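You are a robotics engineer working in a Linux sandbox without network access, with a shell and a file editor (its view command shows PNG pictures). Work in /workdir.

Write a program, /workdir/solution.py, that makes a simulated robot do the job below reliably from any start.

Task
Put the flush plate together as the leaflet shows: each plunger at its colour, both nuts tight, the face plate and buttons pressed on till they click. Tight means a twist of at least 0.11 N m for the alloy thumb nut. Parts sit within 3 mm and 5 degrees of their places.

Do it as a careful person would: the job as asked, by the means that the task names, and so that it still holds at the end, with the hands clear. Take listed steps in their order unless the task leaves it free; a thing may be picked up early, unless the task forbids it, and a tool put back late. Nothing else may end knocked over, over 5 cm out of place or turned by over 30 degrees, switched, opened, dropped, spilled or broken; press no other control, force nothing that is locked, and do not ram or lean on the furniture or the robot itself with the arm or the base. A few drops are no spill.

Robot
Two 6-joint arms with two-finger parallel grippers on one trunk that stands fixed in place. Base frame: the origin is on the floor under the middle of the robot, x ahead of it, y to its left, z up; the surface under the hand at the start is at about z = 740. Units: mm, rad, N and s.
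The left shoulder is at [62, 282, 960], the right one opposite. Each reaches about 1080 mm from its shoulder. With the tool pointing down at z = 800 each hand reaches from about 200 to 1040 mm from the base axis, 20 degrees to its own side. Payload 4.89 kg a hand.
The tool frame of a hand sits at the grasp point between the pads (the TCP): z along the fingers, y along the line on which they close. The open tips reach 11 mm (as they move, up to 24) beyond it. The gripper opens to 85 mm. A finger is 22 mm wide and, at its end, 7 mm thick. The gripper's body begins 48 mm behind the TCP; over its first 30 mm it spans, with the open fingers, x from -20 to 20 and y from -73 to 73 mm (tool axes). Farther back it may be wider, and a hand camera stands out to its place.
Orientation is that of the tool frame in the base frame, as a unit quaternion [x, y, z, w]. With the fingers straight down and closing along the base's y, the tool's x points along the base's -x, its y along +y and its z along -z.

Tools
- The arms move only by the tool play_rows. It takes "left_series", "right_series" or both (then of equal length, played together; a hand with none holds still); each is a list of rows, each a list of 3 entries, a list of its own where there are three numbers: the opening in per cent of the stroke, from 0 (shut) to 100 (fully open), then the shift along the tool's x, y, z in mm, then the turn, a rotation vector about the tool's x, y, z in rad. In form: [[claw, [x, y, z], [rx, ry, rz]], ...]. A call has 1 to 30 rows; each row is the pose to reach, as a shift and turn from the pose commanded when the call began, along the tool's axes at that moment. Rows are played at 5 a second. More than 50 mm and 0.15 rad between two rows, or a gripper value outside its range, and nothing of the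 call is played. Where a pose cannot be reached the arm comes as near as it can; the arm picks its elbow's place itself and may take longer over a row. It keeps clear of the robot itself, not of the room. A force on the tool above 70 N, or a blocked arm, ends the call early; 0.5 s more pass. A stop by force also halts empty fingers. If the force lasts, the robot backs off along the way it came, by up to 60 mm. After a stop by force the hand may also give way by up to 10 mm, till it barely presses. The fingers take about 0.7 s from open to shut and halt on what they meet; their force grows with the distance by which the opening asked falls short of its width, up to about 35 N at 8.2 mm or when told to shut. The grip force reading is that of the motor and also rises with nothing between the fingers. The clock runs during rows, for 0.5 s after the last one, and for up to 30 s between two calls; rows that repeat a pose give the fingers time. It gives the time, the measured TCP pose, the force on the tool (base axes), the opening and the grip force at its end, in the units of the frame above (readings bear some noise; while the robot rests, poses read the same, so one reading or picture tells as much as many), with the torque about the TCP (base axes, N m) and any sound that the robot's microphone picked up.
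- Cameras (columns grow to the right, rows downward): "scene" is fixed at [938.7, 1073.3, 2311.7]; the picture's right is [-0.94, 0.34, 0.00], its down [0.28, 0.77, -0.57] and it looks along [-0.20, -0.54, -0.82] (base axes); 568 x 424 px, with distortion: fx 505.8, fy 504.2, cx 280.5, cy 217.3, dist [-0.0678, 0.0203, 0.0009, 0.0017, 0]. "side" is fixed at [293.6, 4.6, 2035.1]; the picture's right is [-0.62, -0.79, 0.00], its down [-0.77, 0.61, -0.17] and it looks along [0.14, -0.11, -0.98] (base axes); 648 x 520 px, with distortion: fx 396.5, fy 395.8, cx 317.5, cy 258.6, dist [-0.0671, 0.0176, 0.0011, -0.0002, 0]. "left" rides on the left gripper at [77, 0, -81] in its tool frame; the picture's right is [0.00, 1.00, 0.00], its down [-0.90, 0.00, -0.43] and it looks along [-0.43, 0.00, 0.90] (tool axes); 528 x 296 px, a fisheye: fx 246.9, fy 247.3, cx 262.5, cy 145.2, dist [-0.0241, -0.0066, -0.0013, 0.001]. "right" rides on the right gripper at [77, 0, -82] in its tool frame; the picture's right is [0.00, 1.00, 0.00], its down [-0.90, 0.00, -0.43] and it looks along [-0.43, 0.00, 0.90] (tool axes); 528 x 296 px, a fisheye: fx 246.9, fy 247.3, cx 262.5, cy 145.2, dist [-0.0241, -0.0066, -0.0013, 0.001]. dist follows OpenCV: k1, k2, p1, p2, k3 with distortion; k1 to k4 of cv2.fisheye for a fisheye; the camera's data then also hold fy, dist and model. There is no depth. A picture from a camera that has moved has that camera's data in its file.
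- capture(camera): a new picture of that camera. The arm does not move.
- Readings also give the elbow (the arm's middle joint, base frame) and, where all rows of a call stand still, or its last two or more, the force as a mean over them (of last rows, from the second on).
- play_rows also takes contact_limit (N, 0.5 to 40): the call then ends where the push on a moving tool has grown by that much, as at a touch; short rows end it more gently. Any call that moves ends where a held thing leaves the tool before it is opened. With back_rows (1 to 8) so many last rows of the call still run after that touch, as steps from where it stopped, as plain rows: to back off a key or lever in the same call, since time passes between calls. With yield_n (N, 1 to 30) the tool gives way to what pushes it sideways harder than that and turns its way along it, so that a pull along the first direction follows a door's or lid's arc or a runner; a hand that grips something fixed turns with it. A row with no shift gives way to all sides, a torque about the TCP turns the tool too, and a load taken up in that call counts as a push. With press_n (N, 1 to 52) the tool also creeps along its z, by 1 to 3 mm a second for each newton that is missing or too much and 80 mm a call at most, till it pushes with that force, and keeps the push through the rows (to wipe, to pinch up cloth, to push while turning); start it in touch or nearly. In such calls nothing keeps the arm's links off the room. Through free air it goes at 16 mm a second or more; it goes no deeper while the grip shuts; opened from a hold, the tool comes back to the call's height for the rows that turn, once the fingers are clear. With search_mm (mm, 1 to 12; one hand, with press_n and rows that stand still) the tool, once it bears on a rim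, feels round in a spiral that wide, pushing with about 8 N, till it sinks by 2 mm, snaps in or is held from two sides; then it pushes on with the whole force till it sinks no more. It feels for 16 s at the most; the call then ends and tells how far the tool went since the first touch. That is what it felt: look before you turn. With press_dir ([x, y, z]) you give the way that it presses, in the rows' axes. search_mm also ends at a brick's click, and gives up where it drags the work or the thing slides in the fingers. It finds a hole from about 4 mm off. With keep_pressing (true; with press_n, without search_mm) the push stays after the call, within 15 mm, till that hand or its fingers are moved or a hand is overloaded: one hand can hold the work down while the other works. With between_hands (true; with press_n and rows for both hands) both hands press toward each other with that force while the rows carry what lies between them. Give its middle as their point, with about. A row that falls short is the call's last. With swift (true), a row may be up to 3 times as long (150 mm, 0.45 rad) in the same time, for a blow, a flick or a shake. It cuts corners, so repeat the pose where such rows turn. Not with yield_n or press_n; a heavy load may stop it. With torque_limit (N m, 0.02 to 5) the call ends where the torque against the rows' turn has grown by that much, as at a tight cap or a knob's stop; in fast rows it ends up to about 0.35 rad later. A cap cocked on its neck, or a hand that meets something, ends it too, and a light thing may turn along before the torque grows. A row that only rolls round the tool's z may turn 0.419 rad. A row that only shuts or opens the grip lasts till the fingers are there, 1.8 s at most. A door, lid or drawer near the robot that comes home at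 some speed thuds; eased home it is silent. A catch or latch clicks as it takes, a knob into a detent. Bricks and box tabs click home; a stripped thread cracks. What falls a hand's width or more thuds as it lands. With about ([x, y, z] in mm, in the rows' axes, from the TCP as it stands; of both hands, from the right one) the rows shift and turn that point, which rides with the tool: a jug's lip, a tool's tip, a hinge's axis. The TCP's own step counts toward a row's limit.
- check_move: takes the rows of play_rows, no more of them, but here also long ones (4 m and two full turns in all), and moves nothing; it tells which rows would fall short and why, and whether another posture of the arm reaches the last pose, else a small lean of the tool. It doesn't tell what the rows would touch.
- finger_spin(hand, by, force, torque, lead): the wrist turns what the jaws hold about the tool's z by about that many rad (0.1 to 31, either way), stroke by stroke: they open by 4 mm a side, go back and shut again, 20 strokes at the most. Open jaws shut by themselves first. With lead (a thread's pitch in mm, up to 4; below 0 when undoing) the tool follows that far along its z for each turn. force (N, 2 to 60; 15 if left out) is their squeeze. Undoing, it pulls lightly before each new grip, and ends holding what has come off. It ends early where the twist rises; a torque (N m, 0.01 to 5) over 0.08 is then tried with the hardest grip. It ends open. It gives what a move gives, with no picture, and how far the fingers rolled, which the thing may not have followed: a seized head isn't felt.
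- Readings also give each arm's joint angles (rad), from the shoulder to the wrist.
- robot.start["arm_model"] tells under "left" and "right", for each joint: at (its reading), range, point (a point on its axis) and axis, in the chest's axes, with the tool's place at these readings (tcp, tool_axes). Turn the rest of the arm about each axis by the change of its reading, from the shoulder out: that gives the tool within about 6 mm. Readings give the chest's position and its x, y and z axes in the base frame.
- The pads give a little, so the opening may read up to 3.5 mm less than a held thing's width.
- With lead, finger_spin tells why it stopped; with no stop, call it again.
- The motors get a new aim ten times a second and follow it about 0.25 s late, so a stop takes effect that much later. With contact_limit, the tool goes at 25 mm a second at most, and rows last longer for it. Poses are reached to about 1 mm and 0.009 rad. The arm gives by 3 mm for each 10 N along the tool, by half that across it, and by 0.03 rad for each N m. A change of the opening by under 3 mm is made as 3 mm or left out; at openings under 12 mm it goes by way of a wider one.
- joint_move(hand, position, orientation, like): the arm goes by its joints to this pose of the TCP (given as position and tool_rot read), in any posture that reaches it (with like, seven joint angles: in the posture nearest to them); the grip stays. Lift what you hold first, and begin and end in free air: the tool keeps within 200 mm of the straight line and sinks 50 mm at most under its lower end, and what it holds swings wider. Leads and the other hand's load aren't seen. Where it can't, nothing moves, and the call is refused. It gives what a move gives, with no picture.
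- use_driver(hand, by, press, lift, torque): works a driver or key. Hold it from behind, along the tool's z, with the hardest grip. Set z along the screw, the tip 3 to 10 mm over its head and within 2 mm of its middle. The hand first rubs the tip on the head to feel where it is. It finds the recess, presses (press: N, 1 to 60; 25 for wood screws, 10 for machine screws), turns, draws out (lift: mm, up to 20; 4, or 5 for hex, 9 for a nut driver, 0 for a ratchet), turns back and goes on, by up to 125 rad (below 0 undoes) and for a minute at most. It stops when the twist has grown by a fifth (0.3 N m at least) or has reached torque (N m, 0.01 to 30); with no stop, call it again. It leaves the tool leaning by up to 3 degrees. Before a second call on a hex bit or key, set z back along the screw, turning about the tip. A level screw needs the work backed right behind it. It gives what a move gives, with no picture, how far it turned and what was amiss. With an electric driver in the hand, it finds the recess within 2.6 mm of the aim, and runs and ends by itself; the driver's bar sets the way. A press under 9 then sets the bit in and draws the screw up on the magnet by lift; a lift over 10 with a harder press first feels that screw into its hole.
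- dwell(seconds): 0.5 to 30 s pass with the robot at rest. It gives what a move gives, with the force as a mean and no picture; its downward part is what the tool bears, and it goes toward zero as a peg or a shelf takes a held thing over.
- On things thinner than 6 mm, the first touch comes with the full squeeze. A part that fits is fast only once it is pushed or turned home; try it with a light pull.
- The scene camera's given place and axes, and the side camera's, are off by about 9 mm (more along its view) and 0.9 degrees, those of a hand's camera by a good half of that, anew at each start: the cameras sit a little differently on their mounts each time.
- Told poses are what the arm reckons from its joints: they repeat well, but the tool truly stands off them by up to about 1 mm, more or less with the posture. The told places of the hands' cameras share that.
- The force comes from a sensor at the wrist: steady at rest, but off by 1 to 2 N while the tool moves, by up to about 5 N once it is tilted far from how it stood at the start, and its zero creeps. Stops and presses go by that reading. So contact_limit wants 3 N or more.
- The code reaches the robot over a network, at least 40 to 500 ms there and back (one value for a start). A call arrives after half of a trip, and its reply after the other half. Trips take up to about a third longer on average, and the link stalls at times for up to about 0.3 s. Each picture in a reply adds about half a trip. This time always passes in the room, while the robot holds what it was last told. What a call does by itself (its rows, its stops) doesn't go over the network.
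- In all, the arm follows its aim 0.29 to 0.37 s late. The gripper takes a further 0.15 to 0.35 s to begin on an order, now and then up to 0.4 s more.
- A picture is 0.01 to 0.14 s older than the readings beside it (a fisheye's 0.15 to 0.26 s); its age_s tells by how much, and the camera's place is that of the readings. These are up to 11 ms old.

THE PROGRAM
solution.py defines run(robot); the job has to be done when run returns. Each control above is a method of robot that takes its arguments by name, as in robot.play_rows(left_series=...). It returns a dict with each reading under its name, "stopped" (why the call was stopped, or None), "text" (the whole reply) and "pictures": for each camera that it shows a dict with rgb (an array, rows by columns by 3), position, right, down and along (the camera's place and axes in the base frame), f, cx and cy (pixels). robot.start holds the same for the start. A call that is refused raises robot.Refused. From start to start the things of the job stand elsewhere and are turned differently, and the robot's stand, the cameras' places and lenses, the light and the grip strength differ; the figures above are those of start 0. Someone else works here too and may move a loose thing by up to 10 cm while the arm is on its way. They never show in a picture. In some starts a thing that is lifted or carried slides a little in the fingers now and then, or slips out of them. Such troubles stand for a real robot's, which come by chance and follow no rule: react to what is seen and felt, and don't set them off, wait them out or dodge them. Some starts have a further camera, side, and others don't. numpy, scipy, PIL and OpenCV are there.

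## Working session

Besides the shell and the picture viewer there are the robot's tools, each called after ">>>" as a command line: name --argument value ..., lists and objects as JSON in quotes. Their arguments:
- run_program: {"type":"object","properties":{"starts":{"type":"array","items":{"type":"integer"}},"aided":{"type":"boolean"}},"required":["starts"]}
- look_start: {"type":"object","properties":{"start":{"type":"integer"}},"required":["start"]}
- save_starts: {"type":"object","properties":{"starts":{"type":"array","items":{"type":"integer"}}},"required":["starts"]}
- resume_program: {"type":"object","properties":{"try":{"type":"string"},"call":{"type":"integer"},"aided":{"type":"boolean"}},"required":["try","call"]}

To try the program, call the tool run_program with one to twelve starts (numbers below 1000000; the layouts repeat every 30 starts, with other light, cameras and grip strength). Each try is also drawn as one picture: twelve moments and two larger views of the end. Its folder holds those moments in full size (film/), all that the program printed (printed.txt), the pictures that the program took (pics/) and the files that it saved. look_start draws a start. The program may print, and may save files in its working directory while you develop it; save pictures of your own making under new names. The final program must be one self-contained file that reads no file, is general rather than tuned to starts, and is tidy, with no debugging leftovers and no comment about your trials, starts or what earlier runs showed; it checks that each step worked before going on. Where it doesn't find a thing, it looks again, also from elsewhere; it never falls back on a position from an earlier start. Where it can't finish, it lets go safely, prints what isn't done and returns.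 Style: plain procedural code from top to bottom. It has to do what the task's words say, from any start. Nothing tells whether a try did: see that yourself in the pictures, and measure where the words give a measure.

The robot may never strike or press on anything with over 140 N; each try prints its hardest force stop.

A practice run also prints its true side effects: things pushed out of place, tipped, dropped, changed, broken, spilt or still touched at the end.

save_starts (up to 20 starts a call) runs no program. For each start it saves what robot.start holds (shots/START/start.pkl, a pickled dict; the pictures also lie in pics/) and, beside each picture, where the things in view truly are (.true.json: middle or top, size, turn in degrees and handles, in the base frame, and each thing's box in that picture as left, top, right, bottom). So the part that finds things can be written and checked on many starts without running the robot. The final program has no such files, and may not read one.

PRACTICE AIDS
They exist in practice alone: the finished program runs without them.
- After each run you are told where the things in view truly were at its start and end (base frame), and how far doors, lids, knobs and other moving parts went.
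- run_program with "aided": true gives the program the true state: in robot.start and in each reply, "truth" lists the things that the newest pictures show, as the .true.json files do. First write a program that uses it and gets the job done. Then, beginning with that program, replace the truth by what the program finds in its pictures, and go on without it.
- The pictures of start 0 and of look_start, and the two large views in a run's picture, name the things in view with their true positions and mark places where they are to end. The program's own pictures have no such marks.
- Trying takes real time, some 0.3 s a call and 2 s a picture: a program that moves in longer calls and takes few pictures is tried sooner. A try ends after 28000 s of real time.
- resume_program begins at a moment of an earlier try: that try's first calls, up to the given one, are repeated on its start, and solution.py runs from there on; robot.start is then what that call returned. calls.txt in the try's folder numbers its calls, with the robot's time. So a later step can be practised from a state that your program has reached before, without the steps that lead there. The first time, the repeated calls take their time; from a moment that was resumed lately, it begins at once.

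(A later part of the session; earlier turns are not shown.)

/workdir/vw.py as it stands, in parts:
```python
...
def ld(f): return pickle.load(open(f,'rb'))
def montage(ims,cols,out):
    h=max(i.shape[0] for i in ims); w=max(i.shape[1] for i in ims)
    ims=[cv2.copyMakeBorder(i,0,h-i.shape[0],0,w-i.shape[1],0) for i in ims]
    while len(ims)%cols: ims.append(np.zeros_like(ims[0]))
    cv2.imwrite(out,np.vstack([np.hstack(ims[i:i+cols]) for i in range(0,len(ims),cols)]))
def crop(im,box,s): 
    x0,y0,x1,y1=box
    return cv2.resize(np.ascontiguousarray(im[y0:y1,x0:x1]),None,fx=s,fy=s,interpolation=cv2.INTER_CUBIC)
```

```bash
cd /workdir && ls && ls src runs v && cat src/a_base.py
```

```text
collect.py
devlib.py
explore1.py
explore2.py
explore3.py
explore4.py
explore5.py
geo.py
pics
runs
shots
solution.py
src
start0
t1.py
t2.py
t3.py
t4.py
truth.py
v
vw.py
runs:
003_start0
004_start28
005_start28
006_start28
007_start28
008_start28
009_start61
009_start63
009_start69
009_start76

src:
a_base.py

v:
a.png
b.png
c.png
m_left.png
m_scene.png
m_side.png
import cv2
import numpy as np
from scipy import ndimage
from scipy.spatial.transform import Rotation

UP = np.array([0.0, 0.0, 1.0])
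DOWN = np.diag([-1.0, 1.0, -1.0])
SIDE = {"left": 1, "right": -1}
STROKE = 85.0
state = {}


# ---------------------------------------------------------------- geometry

def turn(vector):
    return Rotation.from_rotvec(vector).as_matrix()


def turn_vector(matrix):
    return Rotation.from_matrix(matrix).as_rotvec()


def yawed(angle):
    return turn([0, 0, angle])


def length(vector):
    return float(np.linalg.norm(vector))


def unit(vector):
    return np.asarray(vector, float) / (length(vector) + 1e-12)


def wrapped(angle):
    return (angle + np.pi) % (2 * np.pi) - np.pi


def angle_between(a, b):
    return float(np.arctan2(length(np.cross(a, b)), np.dot(a, b)))


def swing(a, b):
    """The least turn that brings direction a to direction b."""
    axis = np.cross(a, b)
    return turn(unit(axis if length(axis) > 1e-9 else [1, 0, 0]) * angle_between(a, b))


def compose(a, b):
    """A pose is a pair: position and rotation matrix."""
    return a[0] + a[1] @ b[0], a[1] @ b[1]


def inverse(a):
    return -a[1].T @ a[0], a[1].T


def placed(pose, points):
    return np.asarray(points, float) @ pose[1].T + pose[0]


def raised(pose, height):
    return pose[0] + height * UP, pose[1]


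def at_height(pose, z):
    return raised(pose, z - pose[0][2])


# ---------------------------------------------------------------- arms

def note(reply):
    state["reading"] = reply
    return reply


def measured(hand):
    reading = state["reading"]
    return (np.array(reading[hand + "_position"], float),
            Rotation.from_quat(reading[hand + "_tool_rot"]).as_matrix())


def width(hand):
    return state["reading"][hand + "_width"]


def tip_depth(opening):
    """How far the finger tips reach beyond the TCP at this opening."""
    return float(np.interp(opening, [0, 17, 34, 46, 59, 72, 85], [23.8, 24.2, 23.0, 21.3, 18.9, 15.4, 10.7]))


def posture(hand, pose):
    """The arm's bearing, its stretch, the roll of its last joint and its wrist centres."""
    position, rotation = pose
    shoulder = state["shoulder"][hand]
    wrist = position - 242 * rotation[:, 2]
    out = wrist - shoulder
    bearing = np.arctan2(out[1], out[0]) + SIDE[hand] * np.arcsin(133.3 / max(134.0, length(out[:2])))
    across = np.array([-np.sin(bearing), np.cos(bearing), 0])
    link = unit(np.cross(rotation[:, 2], across))
    middle = wrist - 100 * link
    inner = middle + SIDE[hand] * 133.3 * across
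    roll = np.arctan2(np.cross(link, rotation[:, 0]) @ rotation[:, 2], -link @ rotation[:, 0])
    return {"bearing": bearing, "stretch": length(inner - shoulder), "roll": roll,
            "wrists": np.array([wrist, middle, inner]), "sideways": abs(rotation[:, 2] @ across)}


def reachable(hand, pose, spare=6.0):
    arm = posture(hand, pose)
    return 190 < arm["stretch"] < 816 - spare and abs(arm["roll"]) < 2.9 and arm["sideways"] < 0.9


def upright_tool(hand, position, roll=0.0):
    """The fingers straight down, rolled by so much from the middle of the last joint's range."""
    position = np.array(position, float)
    return position, yawed(posture(hand, (position, DOWN))["bearing"] + roll) @ DOWN


def lean_and_yaw(hand, pose):
    """A tool's lean and its yaw, the latter counted the way that the last joint can turn."""
    lean = swing(-UP, pose[1][:, 2])
    level = lean.T @ pose[1] @ DOWN
    arm = posture(hand, pose)
    near = arm["bearing"] + arm["roll"]
    return turn_vector(lean), near + wrapped(np.arctan2(level[1, 0], level[0, 0]) - near)


def poses_between(hand, a, b, step):
    lean_a, yaw_a = lean_and_yaw(hand, a)
    lean_b, yaw_b = lean_and_yaw(hand, b)
    shift, lean, yaw = length(b[0] - a[0]), length(lean_b - lean_a), abs(yaw_b - yaw_a)
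    only_roll = shift < 1e-6 and lean < 1e-6
    count = max(1, int(np.ceil(yaw / 0.41 if only_roll else max(shift / step, (lean + yaw) / 0.145))))
    return [(a[0] + s * (b[0] - a[0]),
             turn(lean_a + s * (lean_b - lean_a)) @ yawed(yaw_a + s * (yaw_b - yaw_a)) @ DOWN)
            for s in np.arange(1, count + 1) / count]


def row(hand, pose):
    shift, rotation = compose(inverse(state["aim"][hand]), pose)
    return [100 * state["opening"][hand] / STROKE, shift.tolist(), turn_vector(rotation).tolist()]


def play(hand, poses, **options):
    """Plays poses as rows, in as many calls as they need, and keeps track of the commanded pose."""
    while True:
        rows = []
        for pose in poses[:30]:
            if rows and length(row(hand, pose)[2]) > 2.7:
                break
            rows.append(row(hand, pose))
        reply = note(state["robot"].play_rows(**{hand + "_series": rows}, **options))
        astray = "out of reach" in reply["text"] or "press_n" in options or "yield_n" in options
        if reply["stopped"] or astray:
            state["aim"][hand] = measured(hand)
            return reply
        state["aim"][hand] = poses[len(rows) - 1]
        poses = poses[len(rows):]
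        if not poses:
            return reply


def move(hand, *goals, step=48.0, rest=0, **options):
    poses, last = [], state["aim"][hand]
    for goal in goals:
        poses += poses_between(hand, last, goal, step)
        last = goal
    return play(hand, poses + [last] * rest, **options)


def grip(hand, opening):
    state["opening"][hand] = float(np.clip(opening, 0, STROKE))
    return play(hand, [state["aim"][hand]])


def travel(hand, goal, height, rest=0):
    """Goes up to the given height, across and down to the goal, rolling the hand on the way."""
    here = state["aim"][hand]
    top = at_height(here, max(here[0][2], height))
    over = at_height(goal, max(goal[0][2], height))
    goals = [top] if top[0][2] > here[0][2] + 0.5 else []
    top = top if goals else here
    lean, yaw = lean_and_yaw(hand, top)
    missing = lean_and_yaw(hand, over)[1] - yaw
    extra = np.sign(missing) * max(0.0, abs(missing) - 0.145 * length(over[0] - top[0]) / 48)
    if abs(extra) > 0.3:
        goals.append((top[0], turn(lean) @ yawed(yaw + extra) @ DOWN))
    if over[0][2] > goal[0][2] + 0.5:
        goals.append(over)
    return move(hand, *goals, goal, rest=rest)


def within_reach(hand, pose):
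    """The pose, drawn toward the shoulder as far as needed."""
    toward = unit((state["shoulder"][hand] - pose[0]) * [1, 1, 0])
    for shift in range(0, 400, 5):
        if posture(hand, (pose[0] + shift * toward, pose[1]))["stretch"] < 805:
            break
    return pose[0] + shift * toward, pose[1]


def park(hand):
    position = state["shoulder"][hand] + [400, SIDE[hand] * 90, 30]
    travel(hand, upright_tool(hand, position), state["table"] + 150)


def begin(robot):
    start = robot.start
    state.clear()
    state.update(robot=robot, reading=start, table=740.0, aim={}, opening={}, shoulder={}, mount={})
    for hand in SIDE:
        base = np.array(start["arm_model"][hand]["point"][0])
        state["shoulder"][hand] = np.array(start["chest position"]) + base @ np.array(start["chest axes"])
        state["aim"][hand] = measured(hand)
        state["opening"][hand] = STROKE
        picture = start["pictures"][hand]
        told = camera_axes(picture)
        state["mount"][hand] = (told.T @ (picture["position"] - measured(hand)[0]), np.eye(3))


# ---------------------------------------------------------------- cameras

def camera_axes(picture):
    return turn(turn_vector(np.array([picture["right"], picture["down"], picture["along"]]).T))


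def look(hand):
    picture = state["robot"].capture(camera=hand)["pictures"][hand]
    return {"hand": hand, "image": picture["rgb"].astype(np.float32), "told": camera_axes(picture),
            "tool": measured(hand), "opening": width(hand), "dist": np.array(picture["dist"]),
            "focal": np.array([picture["f"], picture["fy"]]), "middle": np.array([picture["cx"], picture["cy"]])}


def aiming(hand, target, distance, roll=0.0, lean=0.0):
    """A tool pose with the target in the middle of the picture; a lean over 0 looks more from the side."""
    rotation = upright_tool(hand, target, roll)[1] @ turn([0, -lean, 0])
    eye = np.array(target, float) - distance * rotation @ [-0.43, 0, 0.90]
    return within_reach(hand, (eye - rotation @ [77, 0, -81], rotation))
```

```bash
cd /workdir && cat collect.py && cat truth.py vw.py geo.py && cat t2.py
```

```text
import pickle
def station(hand,x,y,h):
    R=DOWN@turn([0,0.26,0])
    return within_reach(hand,(np.array([x,y,740+h])-R@[77,0,-81],R))
def run(robot):
    begin(robot); D={'start':{k:v for k,v in robot.start.items() if k!='pictures'},'mount':dict(state['mount'])}
    truth=robot.start['truth']
    def snap(hand,key):
        v=look(hand); v['image']=v['image'].astype(np.uint8); D.setdefault(key,[]).append(v)
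        arm=posture(hand,measured(hand)); r=state['reading']
        if len(D[key])==1: print(key,round(arm['roll'],3),round(arm['bearing'],3),round(arm['stretch']),r[hand+'_joint angles'],r['clock'],np.round(measured(hand)[0]-state['aim'][hand][0],1))
    fr=np.array([t for t in truth if 'frame' in t['name']][0]['centre']); fr[2]=750
    park('right')
    for hand in ['left','right']:
        s=SIDE[hand]
        for x,y in ([(480,480),(760,480),(760,180),(480,180)] if s>0 else [(480,-400),(760,-400),(760,-150),(480,-150)]):
            travel(hand,station(hand,x,y,390),1000,rest=1); snap(hand,'high_'+hand)
        if s>0:
            for x,y in [(430,230),(430,480),(600,480),(600,230)]:
                travel(hand,station(hand,x,y,290),900,rest=1); snap(hand,'low_'+hand)
        for d,roll,lean in [(190,-1.9,0),(260,-1.0,-0.3),(190,0,0.35),(170,0,-0.3),(190,1.0,0.35),(190,1.9,0)]:
            travel(hand,aiming(hand,fr,d,roll,lean),830,rest=1); snap(hand,'cal_'+hand)
        sign=-1
        for i,t in enumerate(truth):
            if not any(k in t['name'] for k in (['spring','nut','plunger','bar'] if s>0 else ['button','face plate'])): continue
            c=np.array(t['centre'])
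            big='bar' in t['name'] or 'face' in t['name']
            for roll in ([-1.9,0,1.9] if not big else [-1.2,1.2])[::-sign]:
                p=upright_tool(hand,[c[0],c[1],870 if big else 822],roll)
                travel(hand,within_reach(hand,p),840 if roll==1.9*sign else 820,rest=1); snap(hand,f"{t['name']} {i}")
            sign=-sign
        park(hand)
    D['truth']=truth
    pickle.dump(D,open('data.pkl','wb'))
import json,glob,pickle
def things(s):
    out=[]
    for f in sorted(glob.glob(f'/workdir/shots/{s}/pics/*.true.json')):
        for t in json.load(open(f))['things']:
            if not any(o['name']==t['name'] and o['centre']==t['centre'] for o in out): out.append(t)
    return sorted(out,key=lambda t:t['name'])
def start(s): return pickle.load(open(f'/workdir/shots/{s}/start.pkl','rb'))
import pickle,cv2,numpy as np,sys,glob
def ld(f): return pickle.load(open(f,'rb'))
def montage(ims,cols,out):
    h=max(i.shape[0] for i in ims); w=max(i.shape[1] for i in ims)
    ims=[cv2.copyMakeBorder(i,0,h-i.shape[0],0,w-i.shape[1],0) for i in ims]
    while len(ims)%cols: ims.append(np.zeros_like(ims[0]))
    cv2.imwrite(out,np.vstack([np.hstack(ims[i:i+cols]) for i in range(0,len(ims),cols)]))
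def crop(im,box,s): 
    x0,y0,x1,y1=box
    return cv2.resize(np.ascontiguousarray(im[y0:y1,x0:x1]),None,fx=s,fy=s,interpolation=cv2.INTER_CUBIC)
import numpy as np, cv2
from scipy.spatial.transform import Rotation as Rot
from scipy.optimize import least_squares
from scipy.ndimage import map_coordinates
from vw import *
def rz(a): return Rot.from_euler('z',a).as_matrix()
def mkview(pic):
    R=np.array([pic['right'],pic['down'],pic['along']]).T
    return dict(pic=pic,p=np.array(pic['position'],float),R=Rot.from_matrix(R).as_matrix(),img=pic['rgb'].astype(np.float32))
def project(v,P,p=None,R=None):
    pic=v['pic']; p=v['p'] if p is None else p; R=v['R'] if R is None else R
    c=(P-p)@R; r=np.hypot(c[...,0],c[...,1])+1e-9; t=np.arctan2(r,c[...,2]); k=pic['dist']; t2=t*t
    d=t*(1+t2*(k[0]+t2*(k[1]+t2*(k[2]+t2*k[3]))))/r
    return np.stack([pic['cx']+pic['f']*d*c[...,0],pic['cy']+pic['fy']*d*c[...,1]],-1)
def rays(v,uv):
    pic=v['pic']; k=pic['dist']; uv=np.asarray(uv,float)
    x=(uv[...,0]-pic['cx'])/pic['f']; y=(uv[...,1]-pic['cy'])/pic['fy']; r=np.hypot(x,y)+1e-9; t=r.copy()
    for _ in range(6):
        t2=t*t; t=r/(1+t2*(k[0]+t2*(k[1]+t2*(k[2]+t2*k[3]))))
    return np.stack([np.sin(t)*x/r,np.sin(t)*y/r,np.cos(t)],-1)@v['R'].T
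def onplane(v,uv,z):
    d=rays(v,uv); return v['p']+d*((z-v['p'][2])/d[...,2])[...,None]
def ortho(v,c,yaw,z,half,res):
    xs=np.arange(-half[0],half[0],res); ys=np.arange(half[1],-half[1],-res)
    X,Y=np.meshgrid(xs,ys); P=np.stack([X,Y,0*X],-1)@rz(yaw).T+[c[0],c[1],z]
    uv=project(v,P).astype(np.float32)
    return cv2.remap(v['img'],uv[...,0],uv[...,1],cv2.INTER_CUBIC)
def sample(v,uv):
    sh=uv.shape[:-1]; u=uv.reshape(-1,2)
    return np.stack([map_coordinates(v['img'][...,c],[u[:,1],u[:,0]],order=1,mode='nearest') for c in range(3)],-1).reshape(*sh,3)
def edge_search(v,P,Tn,w):
    uv=project(v,P); t=project(v,P+0.1*Tn)-uv; t/=np.linalg.norm(t,axis=1)[:,None]+1e-12
    n=np.stack([t[:,1],-t[:,0]],1); s=np.arange(-w-1,w+1.01,0.25)
    I=sum(sample(v,uv[:,None]+s[None,:,None]*n[:,None]+k*t[:,None]) for k in (-0.7,0,0.7))/3
    g=np.linalg.norm(I[:,6:]-I[:,:-6],axis=2); s=s[3:-3]
    i=np.clip(g.argmax(1),2,len(s)-3); a=np.arange(len(P))
    gm,g0,gp=g[a,i-2],g[a,i],g[a,i+2]; den=gm-2*g0+gp
    off=s[i]+0.5*np.where(den<-1e-3,0.5*(gm-gp)/np.minimum(den,-1e-3),0)
    ok=(g0>8)&(g0>=gm)&(g0>=gp)&(uv[:,0]>3)&(uv[:,0]<524)&(uv[:,1]>3)&(uv[:,1]<292)
    return uv+off[:,None]*n,n,ok,g0
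def circle(c,r,n=32):
    a=np.arange(n)*2*np.pi/n
    return np.array(c)+r*np.stack([np.cos(a),np.sin(a),0*a],1),np.stack([-np.sin(a),np.cos(a),0*a],1)
from geo import *
R='runs/004_start28/'
def blobs(v):
    a=v['img']; r,g,b=a[...,0],a[...,1],a[...,2]
    out={}
    for nm,m in (('b',(b-r)/(b+r+20)>0.25),('g',(g-np.maximum(r,b))/(g+20)>0.22)):
        n,lab,st,ce=cv2.connectedComponentsWithStats(m.astype(np.uint8))
        out[nm]=[ce[i] for i in range(1,n) if st[i,4]>40]
    return out
res={}
for h in ['left','right']:
    views=[]
    for k in range(12):
        d=ld(R+f'cal_{h}{k}.pkl'); v=mkview(d['pic']); v['tp']=np.array(d['r'][h+'_position']); v['tR']=Rot.from_quat(d['r'][h+'_tool_rot']).as_matrix(); views.append(v)
    F=lambda x,P:(np.array(P)@rz(x[3]).T+x[:3])
    x0=np.array([756,-59,740,np.radians(163)])
    obs=[]
    for i,v in enumerate(views):
        bl=blobs(v)
        for nm,sx in (('b',-1),('g',1)):
            uv=project(v,F(x0,[sx*44,-50,6]))
            c=min(bl[nm],key=lambda c:np.linalg.norm(c-uv))
            if np.linalg.norm(c-uv)<15:
                Pc=onplane(v,c,746)
                for it in range(3):
                    P,T=circle(Pc,8,40); q,n,ok,g=edge_search(v,P,T,2.5)
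                    Q=onplane(v,q[ok],746); A=np.c_[2*Q[:,:2]-2*Pc[:2],np.ones(len(Q))]; s=np.linalg.lstsq(A,((Q[:,:2]-Pc[:2])**2).sum(1),rcond=None)[0]
                    Pc=Pc+[s[0],s[1],0]; rad=np.sqrt(s[2]+s[0]**2+s[1]**2)
                sd=np.std(np.linalg.norm(Q[:,:2]-Pc[:2],axis=1))
                if sd<0.3: obs.append((i,sx,project(v,Pc)))
                #print(i,nm,rad,sd)
    Rc0=np.mean([Rot.from_matrix(v['tR'].T@v['R']).as_rotvec() for v in views],0); Rc0=Rot.from_rotvec(Rc0).as_matrix()
    pc0=np.mean([v['tR'].T@(v['p']-v['tp']) for v in views],0)
    for mode in ['cam','tcp','mix']:
        def cam(v,x):
            dR=Rot.from_rotvec(x[7:10]).as_matrix()
            tR=v['R']@Rc0.T
            if mode=='cam': return v['p']+tR@x[4:7],v['R']@dR
            if mode=='tcp': return v['tp']+v['tR']@(pc0+x[4:7]),v['tR']@Rc0@dR
            return v['tp']+tR@(pc0+x[4:7]),v['R']@dR
        def f(x):
            return np.concatenate([project(views[i],F(x,[sx*x[10],-50,6]),*cam(views[i],x))-uv for i,sx,uv in obs])
        s=least_squares(f,np.r_[x0,np.zeros(6),44])
        print(h,mode,len(obs),'rms',np.sqrt(np.mean(s.fun**2)).round(3),np.round(s.x,4).tolist())
        cov=np.linalg.inv(s.jac.T@s.jac)*np.mean(s.fun**2); print('   sd',np.round(np.sqrt(np.diag(cov)),4).tolist())
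        res[h,mode]=(s.x,[cam(v,s.x) for v in views])
        if mode!='tcp': print(np.round(s.fun.reshape(-1,2).T,2))
    print(pc0)
pickle.dump(res,open('/tmp/cal28.pkl','wb'))
```

View /workdir/start0/pics/000_scene.png

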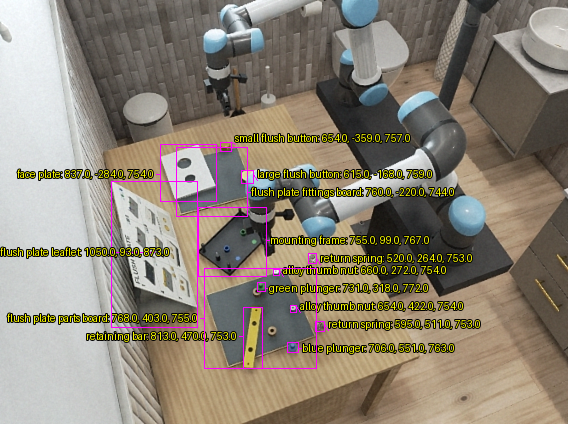

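```bash
cd /workdir && cat > /tmp/m1.py <<'E'
import sys; sys.path.insert(0,'/workdir')
from vw import *
for s in (61,63,69,76):
    D=ld(f'runs/009_start{s}/data.pkl')
    print(s,[k for k in D])
    for t in D['truth']: print('  ',{k:v for k,v in t.items() if k not in('box','boxes')})
    ims=[v['image'][...,::-1] for k in ('high_left','low_left','high_right') for v in D[k]]
    montage(ims,3,f'v/surv{s}.png')
E
python3 /tmp/m1.py | cut -c1-260; cat devlib.py explore5.py
```

```text
61 ['start', 'mount', 'high_left', 'low_left', 'cal_left', 'retaining bar 1', 'return spring 2', 'blue plunger 3', 'return spring 4', 'green plunger 5', 'alloy thumb nut 7', 'alloy thumb nut 9', 'high_right', 'cal_right', 'face plate 6', 'large flush button 8'
   {'name': 'mounting frame', 'centre': [846.0, -50.0, 767.0], 'size': [232.0, 154.0, 55.0], 'yaw': 79.0, 'tilt': 0, 'foot_top_z': [740.0, 795.0]}
   {'name': 'retaining bar', 'centre': [893.0, 377.0, 753.0], 'size': [208.0, 32.0, 8.0], 'yaw': -178.0, 'tilt': 0, 'foot_top_z': [749.0, 757.0]}
   {'name': 'return spring', 'centre': [640.0, 340.0, 753.0], 'size': [27.0, 27.0, 26.0], 'yaw': 91.0, 'tilt': 90, 'foot_top_z': [734.0, 772.0]}
   {'name': 'blue plunger', 'centre': [808.0, 280.0, 772.0], 'size': [30.0, 30.0, 46.0], 'yaw': -18.0, 'tilt': 0, 'foot_top_z': [749.0, 795.0]}
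   {'name': 'return spring', 'centre': [640.0, 173.0, 753.0], 'size': [27.0, 27.0, 26.0], 'yaw': -100.0, 'tilt': 90, 'foot_top_z': [737.0, 770.0]}
   {'name': 'green plunger', 'centre': [798.0, 178.0, 772.0], 'size': [30.0, 30.0, 46.0], 'yaw': -90.0, 'tilt': 0, 'foot_top_z': [749.0, 795.0]}
   {'name': 'face plate', 'centre': [864.0, -374.0, 755.0], 'size': [244.0, 165.0, 12.0], 'yaw': -91.0, 'tilt': 0, 'foot_top_z': [749.0, 761.0]}
   {'name': 'alloy thumb nut', 'centre': [690.0, 400.0, 745.0], 'size': [20.0, 19.0, 11.0], 'yaw': 100.0, 'tilt': 0, 'foot_top_z': [740.0, 751.0]}
   {'name': 'large flush button', 'centre': [673.0, -253.0, 759.0], 'size': [58.0, 58.0, 20.0], 'yaw': -13.0, 'tilt': 0, 'foot_top_z': [749.0, 769.0]}
   {'name': 'alloy thumb nut', 'centre': [738.0, 176.0, 754.0], 'size': [20.0, 19.0, 11.0], 'yaw': -54.0, 'tilt': 0, 'foot_top_z': [749.0, 760.0]}
   {'name': 'small flush button', 'centre': [720.0, -390.0, 759.0], 'size': [42.0, 42.0, 20.0], 'yaw': 92.0, 'tilt': 0, 'foot_top_z': [749.0, 769.0]}
   {'name': 'flush plate parts board', 'centre': [818.0, 253.0, 755.0], 'size': [270.0, 300.0, 30.0], 'yaw': -90.0, 'tilt': 0, 'foot_top_z': [740.0, 769.0]}
   {'name': 'flush plate fittings board', 'centre': [814.0, -374.0, 744.0], 'size': [270.0, 300.0, 9.0], 'yaw': -91.0, 'tilt': 0, 'foot_top_z': [740.0, 749.0]}
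63 ['start', 'mount', 'high_left', 'low_left', 'cal_left', 'retaining bar 1', 'return spring 2', 'blue plunger 3', 'return spring 4', 'green plunger 5', 'alloy thumb nut 7', 'alloy thumb nut 9', 'high_right', 'cal_right', 'face plate 6', 'large flush button 8'
   {'name': 'mounting frame', 'centre': [656.0, -39.0, 767.0], 'size': [232.0, 154.0, 55.0], 'yaw': 14.0, 'tilt': 0, 'foot_top_z': [740.0, 795.0]}
   {'name': 'retaining bar', 'centre': [806.0, 285.0, 753.0], 'size': [208.0, 32.0, 8.0], 'yaw': 6.0, 'tilt': 0, 'foot_top_z': [749.0, 757.0]}
   {'name': 'return spring', 'centre': [535.0, 244.0, 753.0], 'size': [27.0, 27.0, 26.0], 'yaw': 21.0, 'tilt': 0, 'foot_top_z': [740.0, 766.0]}
   {'name': 'blue plunger', 'centre': [729.0, 451.0, 763.0], 'size': [30.0, 30.0, 46.0], 'yaw': -48.0, 'tilt': 0, 'foot_top_z': [740.0, 786.0]}
   {'name': 'return spring', 'centre': [609.0, 308.0, 762.0], 'size': [27.0, 27.0, 26.0], 'yaw': -113.0, 'tilt': 0, 'foot_top_z': [749.0, 775.0]}
   {'name': 'green plunger', 'centre': [657.0, 238.0, 772.0], 'size': [30.0, 30.0, 46.0], 'yaw': -98.0, 'tilt': 0, 'foot_top_z': [749.0, 795.0]}
   {'name': 'face plate', 'centre': [728.0, -364.0, 755.0], 'size': [244.0, 165.0, 12.0], 'yaw': -97.0, 'tilt': 0, 'foot_top_z': [749.0, 761.0]}
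   {'name': 'alloy thumb nut', 'centre': [596.0, 448.0, 749.0], 'size': [20.0, 19.0, 11.0], 'yaw': 178.0, 'tilt': 29, 'foot_top_z': [740.0, 759.0]}
   {'name': 'large flush button', 'centre': [558.0, -224.0, 759.0], 'size': [58.0, 58.0, 20.0], 'yaw': 73.0, 'tilt': 0, 'foot_top_z': [749.0, 769.0]}
   {'name': 'alloy thumb nut', 'centre': [570.0, 161.0, 750.0], 'size': [20.0, 19.0, 11.0], 'yaw': -32.0, 'tilt': 41, 'foot_top_z': [737.0, 763.0]}
   {'name': 'small flush button', 'centre': [510.0, -453.0, 758.0], 'size': [42.0, 42.0, 20.0], 'yaw': 133.0, 'tilt': 24, 'foot_top_z': [737.0, 779.0]}
   {'name': 'flush plate fittings board', 'centre': [678.0, -358.0, 744.0], 'size': [270.0, 300.0, 9.0], 'yaw': -97.0, 'tilt': 0, 'foot_top_z': [740.0, 749.0]}
   {'name': 'flush plate parts board', 'centre': [718.0, 303.0, 755.0], 'size': [270.0, 300.0, 30.0], 'yaw': -90.0, 'tilt': 0, 'foot_top_z': [740.0, 769.0]}
69 ['start', 'mount', 'high_left', 'low_left', 'cal_left', 'retaining bar 1', 'return spring 2', 'blue plunger 3', 'return spring 4', 'green plunger 5', 'alloy thumb nut 7', 'alloy thumb nut 9', 'high_right', 'cal_right', 'face plate 6', 'large flush button 8'
   {'name': 'mounting frame', 'centre': [675.0, 0.0, 767.0], 'size': [232.0, 154.0, 55.0], 'yaw': -77.0, 'tilt': 0, 'foot_top_z': [740.0, 795.0]}
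   {'name': 'retaining bar', 'centre': [831.0, 287.0, 753.0], 'size': [208.0, 32.0, 8.0], 'yaw': 81.0, 'tilt': 0, 'foot_top_z': [749.0, 757.0]}
   {'name': 'return spring', 'centre': [501.0, 390.0, 753.0], 'size': [27.0, 27.0, 26.0], 'yaw': -93.0, 'tilt': 0, 'foot_top_z': [740.0, 766.0]}
   {'name': 'blue plunger', 'centre': [672.0, 506.0, 754.0], 'size': [30.0, 30.0, 46.0], 'yaw': -155.0, 'tilt': 110, 'foot_top_z': [727.0, 781.0]}
   {'name': 'return spring', 'centre': [553.0, 252.0, 753.0], 'size': [27.0, 27.0, 26.0], 'yaw': -85.0, 'tilt': 0, 'foot_top_z': [740.0, 766.0]}
   {'name': 'green plunger', 'centre': [664.0, 250.0, 772.0], 'size': [30.0, 30.0, 46.0], 'yaw': -77.0, 'tilt': 0, 'foot_top_z': [749.0, 795.0]}
   {'name': 'face plate', 'centre': [756.0, -344.0, 755.0], 'size': [244.0, 165.0, 12.0], 'yaw': -83.0, 'tilt': 0, 'foot_top_z': [749.0, 761.0]}
   {'name': 'alloy thumb nut', 'centre': [586.0, 352.0, 754.0], 'size': [20.0, 19.0, 11.0], 'yaw': 47.0, 'tilt': 0, 'foot_top_z': [749.0, 760.0]}
   {'name': 'large flush button', 'centre': [593.0, -276.0, 759.0], 'size': [58.0, 58.0, 20.0], 'yaw': 141.0, 'tilt': 0, 'foot_top_z': [749.0, 769.0]}
   {'name': 'alloy thumb nut', 'centre': [514.0, 199.0, 745.0], 'size': [20.0, 19.0, 11.0], 'yaw': -75.0, 'tilt': 0, 'foot_top_z': [740.0, 751.0]}
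   {'name': 'small flush button', 'centre': [557.0, -446.0, 756.0], 'size': [42.0, 42.0, 20.0], 'yaw': -99.0, 'tilt': 19, 'foot_top_z': [738.0, 774.0]}
   {'name': 'flush plate fittings board', 'centre': [707.0, -350.0, 744.0], 'size': [270.0, 300.0, 9.0], 'yaw': -83.0, 'tilt': 0, 'foot_top_z': [740.0, 749.0]}
   {'name': 'flush plate parts board', 'centre': [718.0, 303.0, 755.0], 'size': [270.0, 300.0, 30.0], 'yaw': -90.0, 'tilt': 0, 'foot_top_z': [740.0, 769.0]}
76 ['start', 'mount', 'high_left', 'low_left', 'cal_left', 'retaining bar 1', 'return spring 2', 'blue plunger 3', 'return spring 4', 'green plunger 5', 'alloy thumb nut 7', 'alloy thumb nut 9', 'high_right', 'cal_right', 'face plate 6', 'large flush button 8'
   {'name': 'mounting frame', 'centre': [790.0, -34.0, 767.0], 'size': [232.0, 154.0, 55.0], 'yaw': 169.0, 'tilt': 0, 'foot_top_z': [740.0, 795.0]}
   {'name': 'retaining bar', 'centre': [905.0, 352.0, 753.0], 'size': [208.0, 32.0, 8.0], 'yaw': 2.0, 'tilt': 0, 'foot_top_z': [749.0, 757.0]}
   {'name': 'return spring', 'centre': [605.0, 244.0, 757.0], 'size': [27.0, 27.0, 26.0], 'yaw': -109.0, 'tilt': 24, 'foot_top_z': [738.0, 776.0]}
   {'name': 'blue plunger', 'centre': [766.0, 452.0, 763.0], 'size': [30.0, 30.0, 46.0], 'yaw': 40.0, 'tilt': 0, 'foot_top_z': [740.0, 786.0]}
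   {'name': 'return spring', 'centre': [615.0, 154.0, 753.0], 'size': [27.0, 27.0, 26.0], 'yaw': -173.0, 'tilt': 0, 'foot_top_z': [740.0, 766.0]}
   {'name': 'green plunger', 'centre': [758.0, 287.0, 772.0], 'size': [30.0, 30.0, 46.0], 'yaw': 157.0, 'tilt': 0, 'foot_top_z': [749.0, 795.0]}
   {'name': 'face plate', 'centre': [877.0, -351.0, 755.0], 'size': [244.0, 165.0, 12.0], 'yaw': 162.0, 'tilt': 0, 'foot_top_z': [749.0, 761.0]}
   {'name': 'alloy thumb nut', 'centre': [605.0, 390.0, 750.0], 'size': [20.0, 19.0, 11.0], 'yaw': 98.0, 'tilt': 90, 'foot_top_z': [737.0, 762.0]}
   {'name': 'large flush button', 'centre': [668.0, -268.0, 759.0], 'size': [58.0, 58.0, 20.0], 'yaw': -90.0, 'tilt': 0, 'foot_top_z': [749.0, 769.0]}
   {'name': 'alloy thumb nut', 'centre': [663.0, 208.0, 754.0], 'size': [20.0, 19.0, 11.0], 'yaw': -90.0, 'tilt': 0, 'foot_top_z': [749.0, 760.0]}
   {'name': 'small flush button', 'centre': [656.0, -467.0, 756.0], 'size': [42.0, 42.0, 20.0], 'yaw': 34.0, 'tilt': 20, 'foot_top_z': [737.0, 776.0]}
   {'name': 'flush plate parts board', 'centre': [768.0, 303.0, 755.0], 'size': [270.0, 300.0, 30.0], 'yaw': -90.0, 'tilt': 0, 'foot_top_z': [740.0, 769.0]}
   {'name': 'flush plate fittings board', 'centre': [768.0, -323.0, 744.0], 'size': [270.0, 300.0, 9.0], 'yaw': -90.0, 'tilt': 0, 'foot_top_z': [740.0, 749.0]}
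import numpy as np, cv2, time, pickle
from scipy.spatial.transform import Rotation as Rot
DOWN=np.diag([-1.,1,-1])
def rz(a): return Rot.from_euler('z',a).as_matrix()
def ry(a): return Rot.from_euler('y',a).as_matrix()
def rx(a): return Rot.from_euler('x',a).as_matrix()
S={}
def init(robot):
    S['robot']=robot; S['r']=robot.start; S['claw']={'left':100,'right':100}; S['n']=0
def pose(h):
    r=S['r']; return np.array(r[h+'_position'],float), Rot.from_quat(r[h+'_tool_rot']).as_matrix()
def keep(r):
    if 'left_position' in r: S['r']=r
    return r
def move(h,p=None,R=None,claw=None,step=45,rstep=0.14,hold=1,**kw):
    while True:
        p0,R0=pose(h)
        p=p0 if p is None else np.array(p,float); R=R0 if R is None else R
        if claw is not None: S['claw'][h]=claw
        d=R0.T@(p-p0); w=Rot.from_matrix(R0.T@R).as_rotvec()
        n=max(1,int(np.ceil(max(np.linalg.norm(d)/step,np.linalg.norm(w)/rstep))))
        m=min(n,30-hold)
        rows=[[S['claw'][h],list(map(float,d*k/n)),list(map(float,w*k/n))] for k in range(1,m+1)]
        rows+=[rows[-1]]*hold
        r=keep(S['robot'].play_rows(**{h+'_series':rows},**kw))
        if r['stopped']: print('STOP',r['stopped'])
        if m==n or r['stopped']: return r
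def snap(h,name):
    r=S['robot'].capture(camera=h); keep(r)
    pic=r['pictures'][h]
    pickle.dump(dict(pic=pic,r={k:v for k,v in S['r'].items() if k!='pictures'},truth=r.get('truth')),open(f'{name}.pkl','wb'))
    return pic
def T(name,truth=None):
    return [t for t in (truth or S['truth']) if name in t['name']]
CAM=np.array([77,0,-81.])
def campose(target,dist,yaw=0,tilt=0):
    """tool pose so that the optical axis meets target; tilt = angle of the axis from the vertical"""
    R=rz(yaw)@ry(-(tilt-np.radians(25.5)))@DOWN
    along=R@np.array([-0.43,0,0.903])
    return np.array(target)-along*dist-R@CAM,R
C={}
def tip(w): return float(np.interp(w,[0,17,34,59,85],[24,24.2,23,18.9,10.7]))
def brief(r,h,tag=''):
    extra=[l for l in r['text'].split('\n') if not l.startswith(('left_','right_','chest','clock','left joints','right joints'))]
    print(tag,'t',r['clock'],r[h+'_position'],'F',r[h+'_ft_force'],'T',r[h+'_wrist_torque'],'w',r[h+'_width'],'g',r[h+'_gripper_force'],extra)
def go(h,p=None,R=None,w=None,step=45,rstep=0.14,hold=0,tag=None,**kw):
    if h not in C: C[h]=pose(h)
    while True:
        p0,R0=C[h]
        p=p0 if p is None else np.array(p,float); R=R0 if R is None else R
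        if w is not None: S['claw'][h]=w/0.85
        d=R0.T@(p-p0); a=Rot.from_matrix(R0.T@R).as_rotvec()
        n=max(1,int(np.ceil(max(np.linalg.norm(d)/step,np.linalg.norm(a)/rstep))))
        m=min(n,30-hold)
        rows=[[S['claw'][h],list(map(float,d*k/n)),list(map(float,a*k/n))] for k in range(1,m+1)]
        rows+=[rows[-1]]*hold
        r=keep(S['robot'].play_rows(**{h+'_series':rows},**kw))
        if tag or r['stopped']: brief(r,h,tag)
        if r['stopped'] or 'press_n' in kw: C[h]=pose(h); return r
        C[h]=(p0+R0@d*m/n,R0@Rot.from_rotvec(a*m/n).as_matrix())
        if m==n: return r
def tr(h,names,tag):
    r=S['robot'].capture(camera=h); keep(r)
    pickle.dump(dict(pic=r['pictures'][h],r={k:v for k,v in r.items() if k!='pictures'}),open(f'{tag}.pkl','wb'))
    print('   ',tag,[(t['name'],t['centre'],t['yaw'],t['tilt']) for t in r['truth'] if any(n in t['name'] for n in names)])
def run(robot):
    init(robot); h='left'; S['claw'][h]=0
    i=0; sx=1
    go(h,FP(h,92*sx,0,130),RF,tag='at'); go(h,FP(h,92*sx,0,26.5+62),hold=1,tag='over'); tr(h,['nut'],f'nut{i}_over')
    go(h,FP(h,92*sx,0,26.5+43),step=2,contact_limit=4,tag='down'); tr(h,['nut'],f'nut{i}_on')
    for k in range(5):
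        r=keep(robot.finger_spin(hand=h,by=31 if k else 6.3,force=20,torque=0.16,lead=0.8)); brief(r,h,'spin')
        print(r['left_tool_rot'],r['left_joint angles'])
        tr(h,['nut','frame'],f'nut{i}_spin{k}')
        if r['stopped'] or 'stopped' in r['text']: break
    C[h]=pose(h); S['claw'][h]=r[h+'_width']/0.85
    go(h,FP(h,92*sx,0,130),tag='up'); tr(h,['nut','frame'],f'nut{i}_done')
```

View /workdir/v/surv61.png

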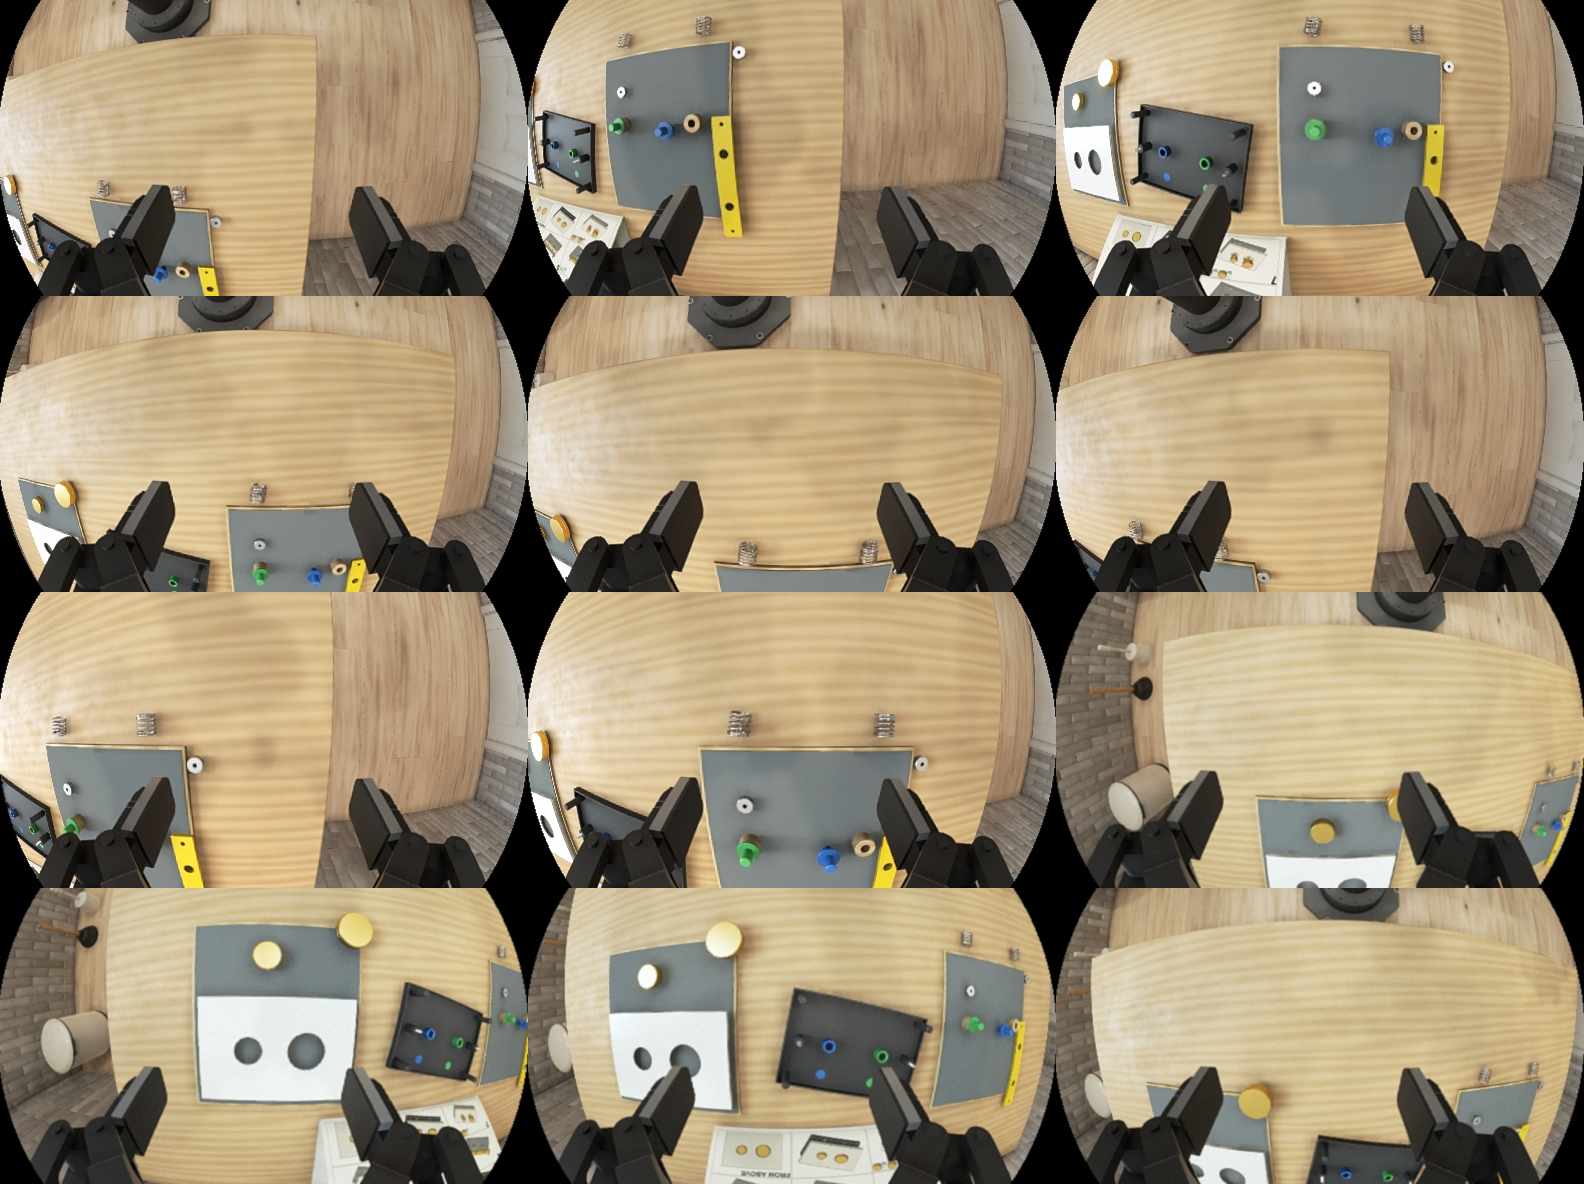

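```bash
cd /workdir && cat > /tmp/m2.py <<'E'
import sys; sys.path.insert(0,'/workdir')
from vw import *
ims=[]
for s in (63,69,76):
    D=ld(f'runs/009_start{s}/data.pkl')
    ims+=[v['image'][...,::-1] for v in (D['high_left'][1],D['high_left'][2],D['high_right'][1])]
montage(ims,3,'v/a.png')
for s in (61,63,69,76):
    D=ld(f'runs/009_start{s}/data.pkl')
    ims=[]
    for k in D:
        if any(n in k for n in ('spring','nut','plunger','button')):
            ims+=[crop(v['image'][...,::-1],(182,130,342,270),1.6) for v in D[k]]
    montage(ims,6,f'v/close{s}.png')
E
python3 /tmp/m2.py
```

```text
(no output)
```

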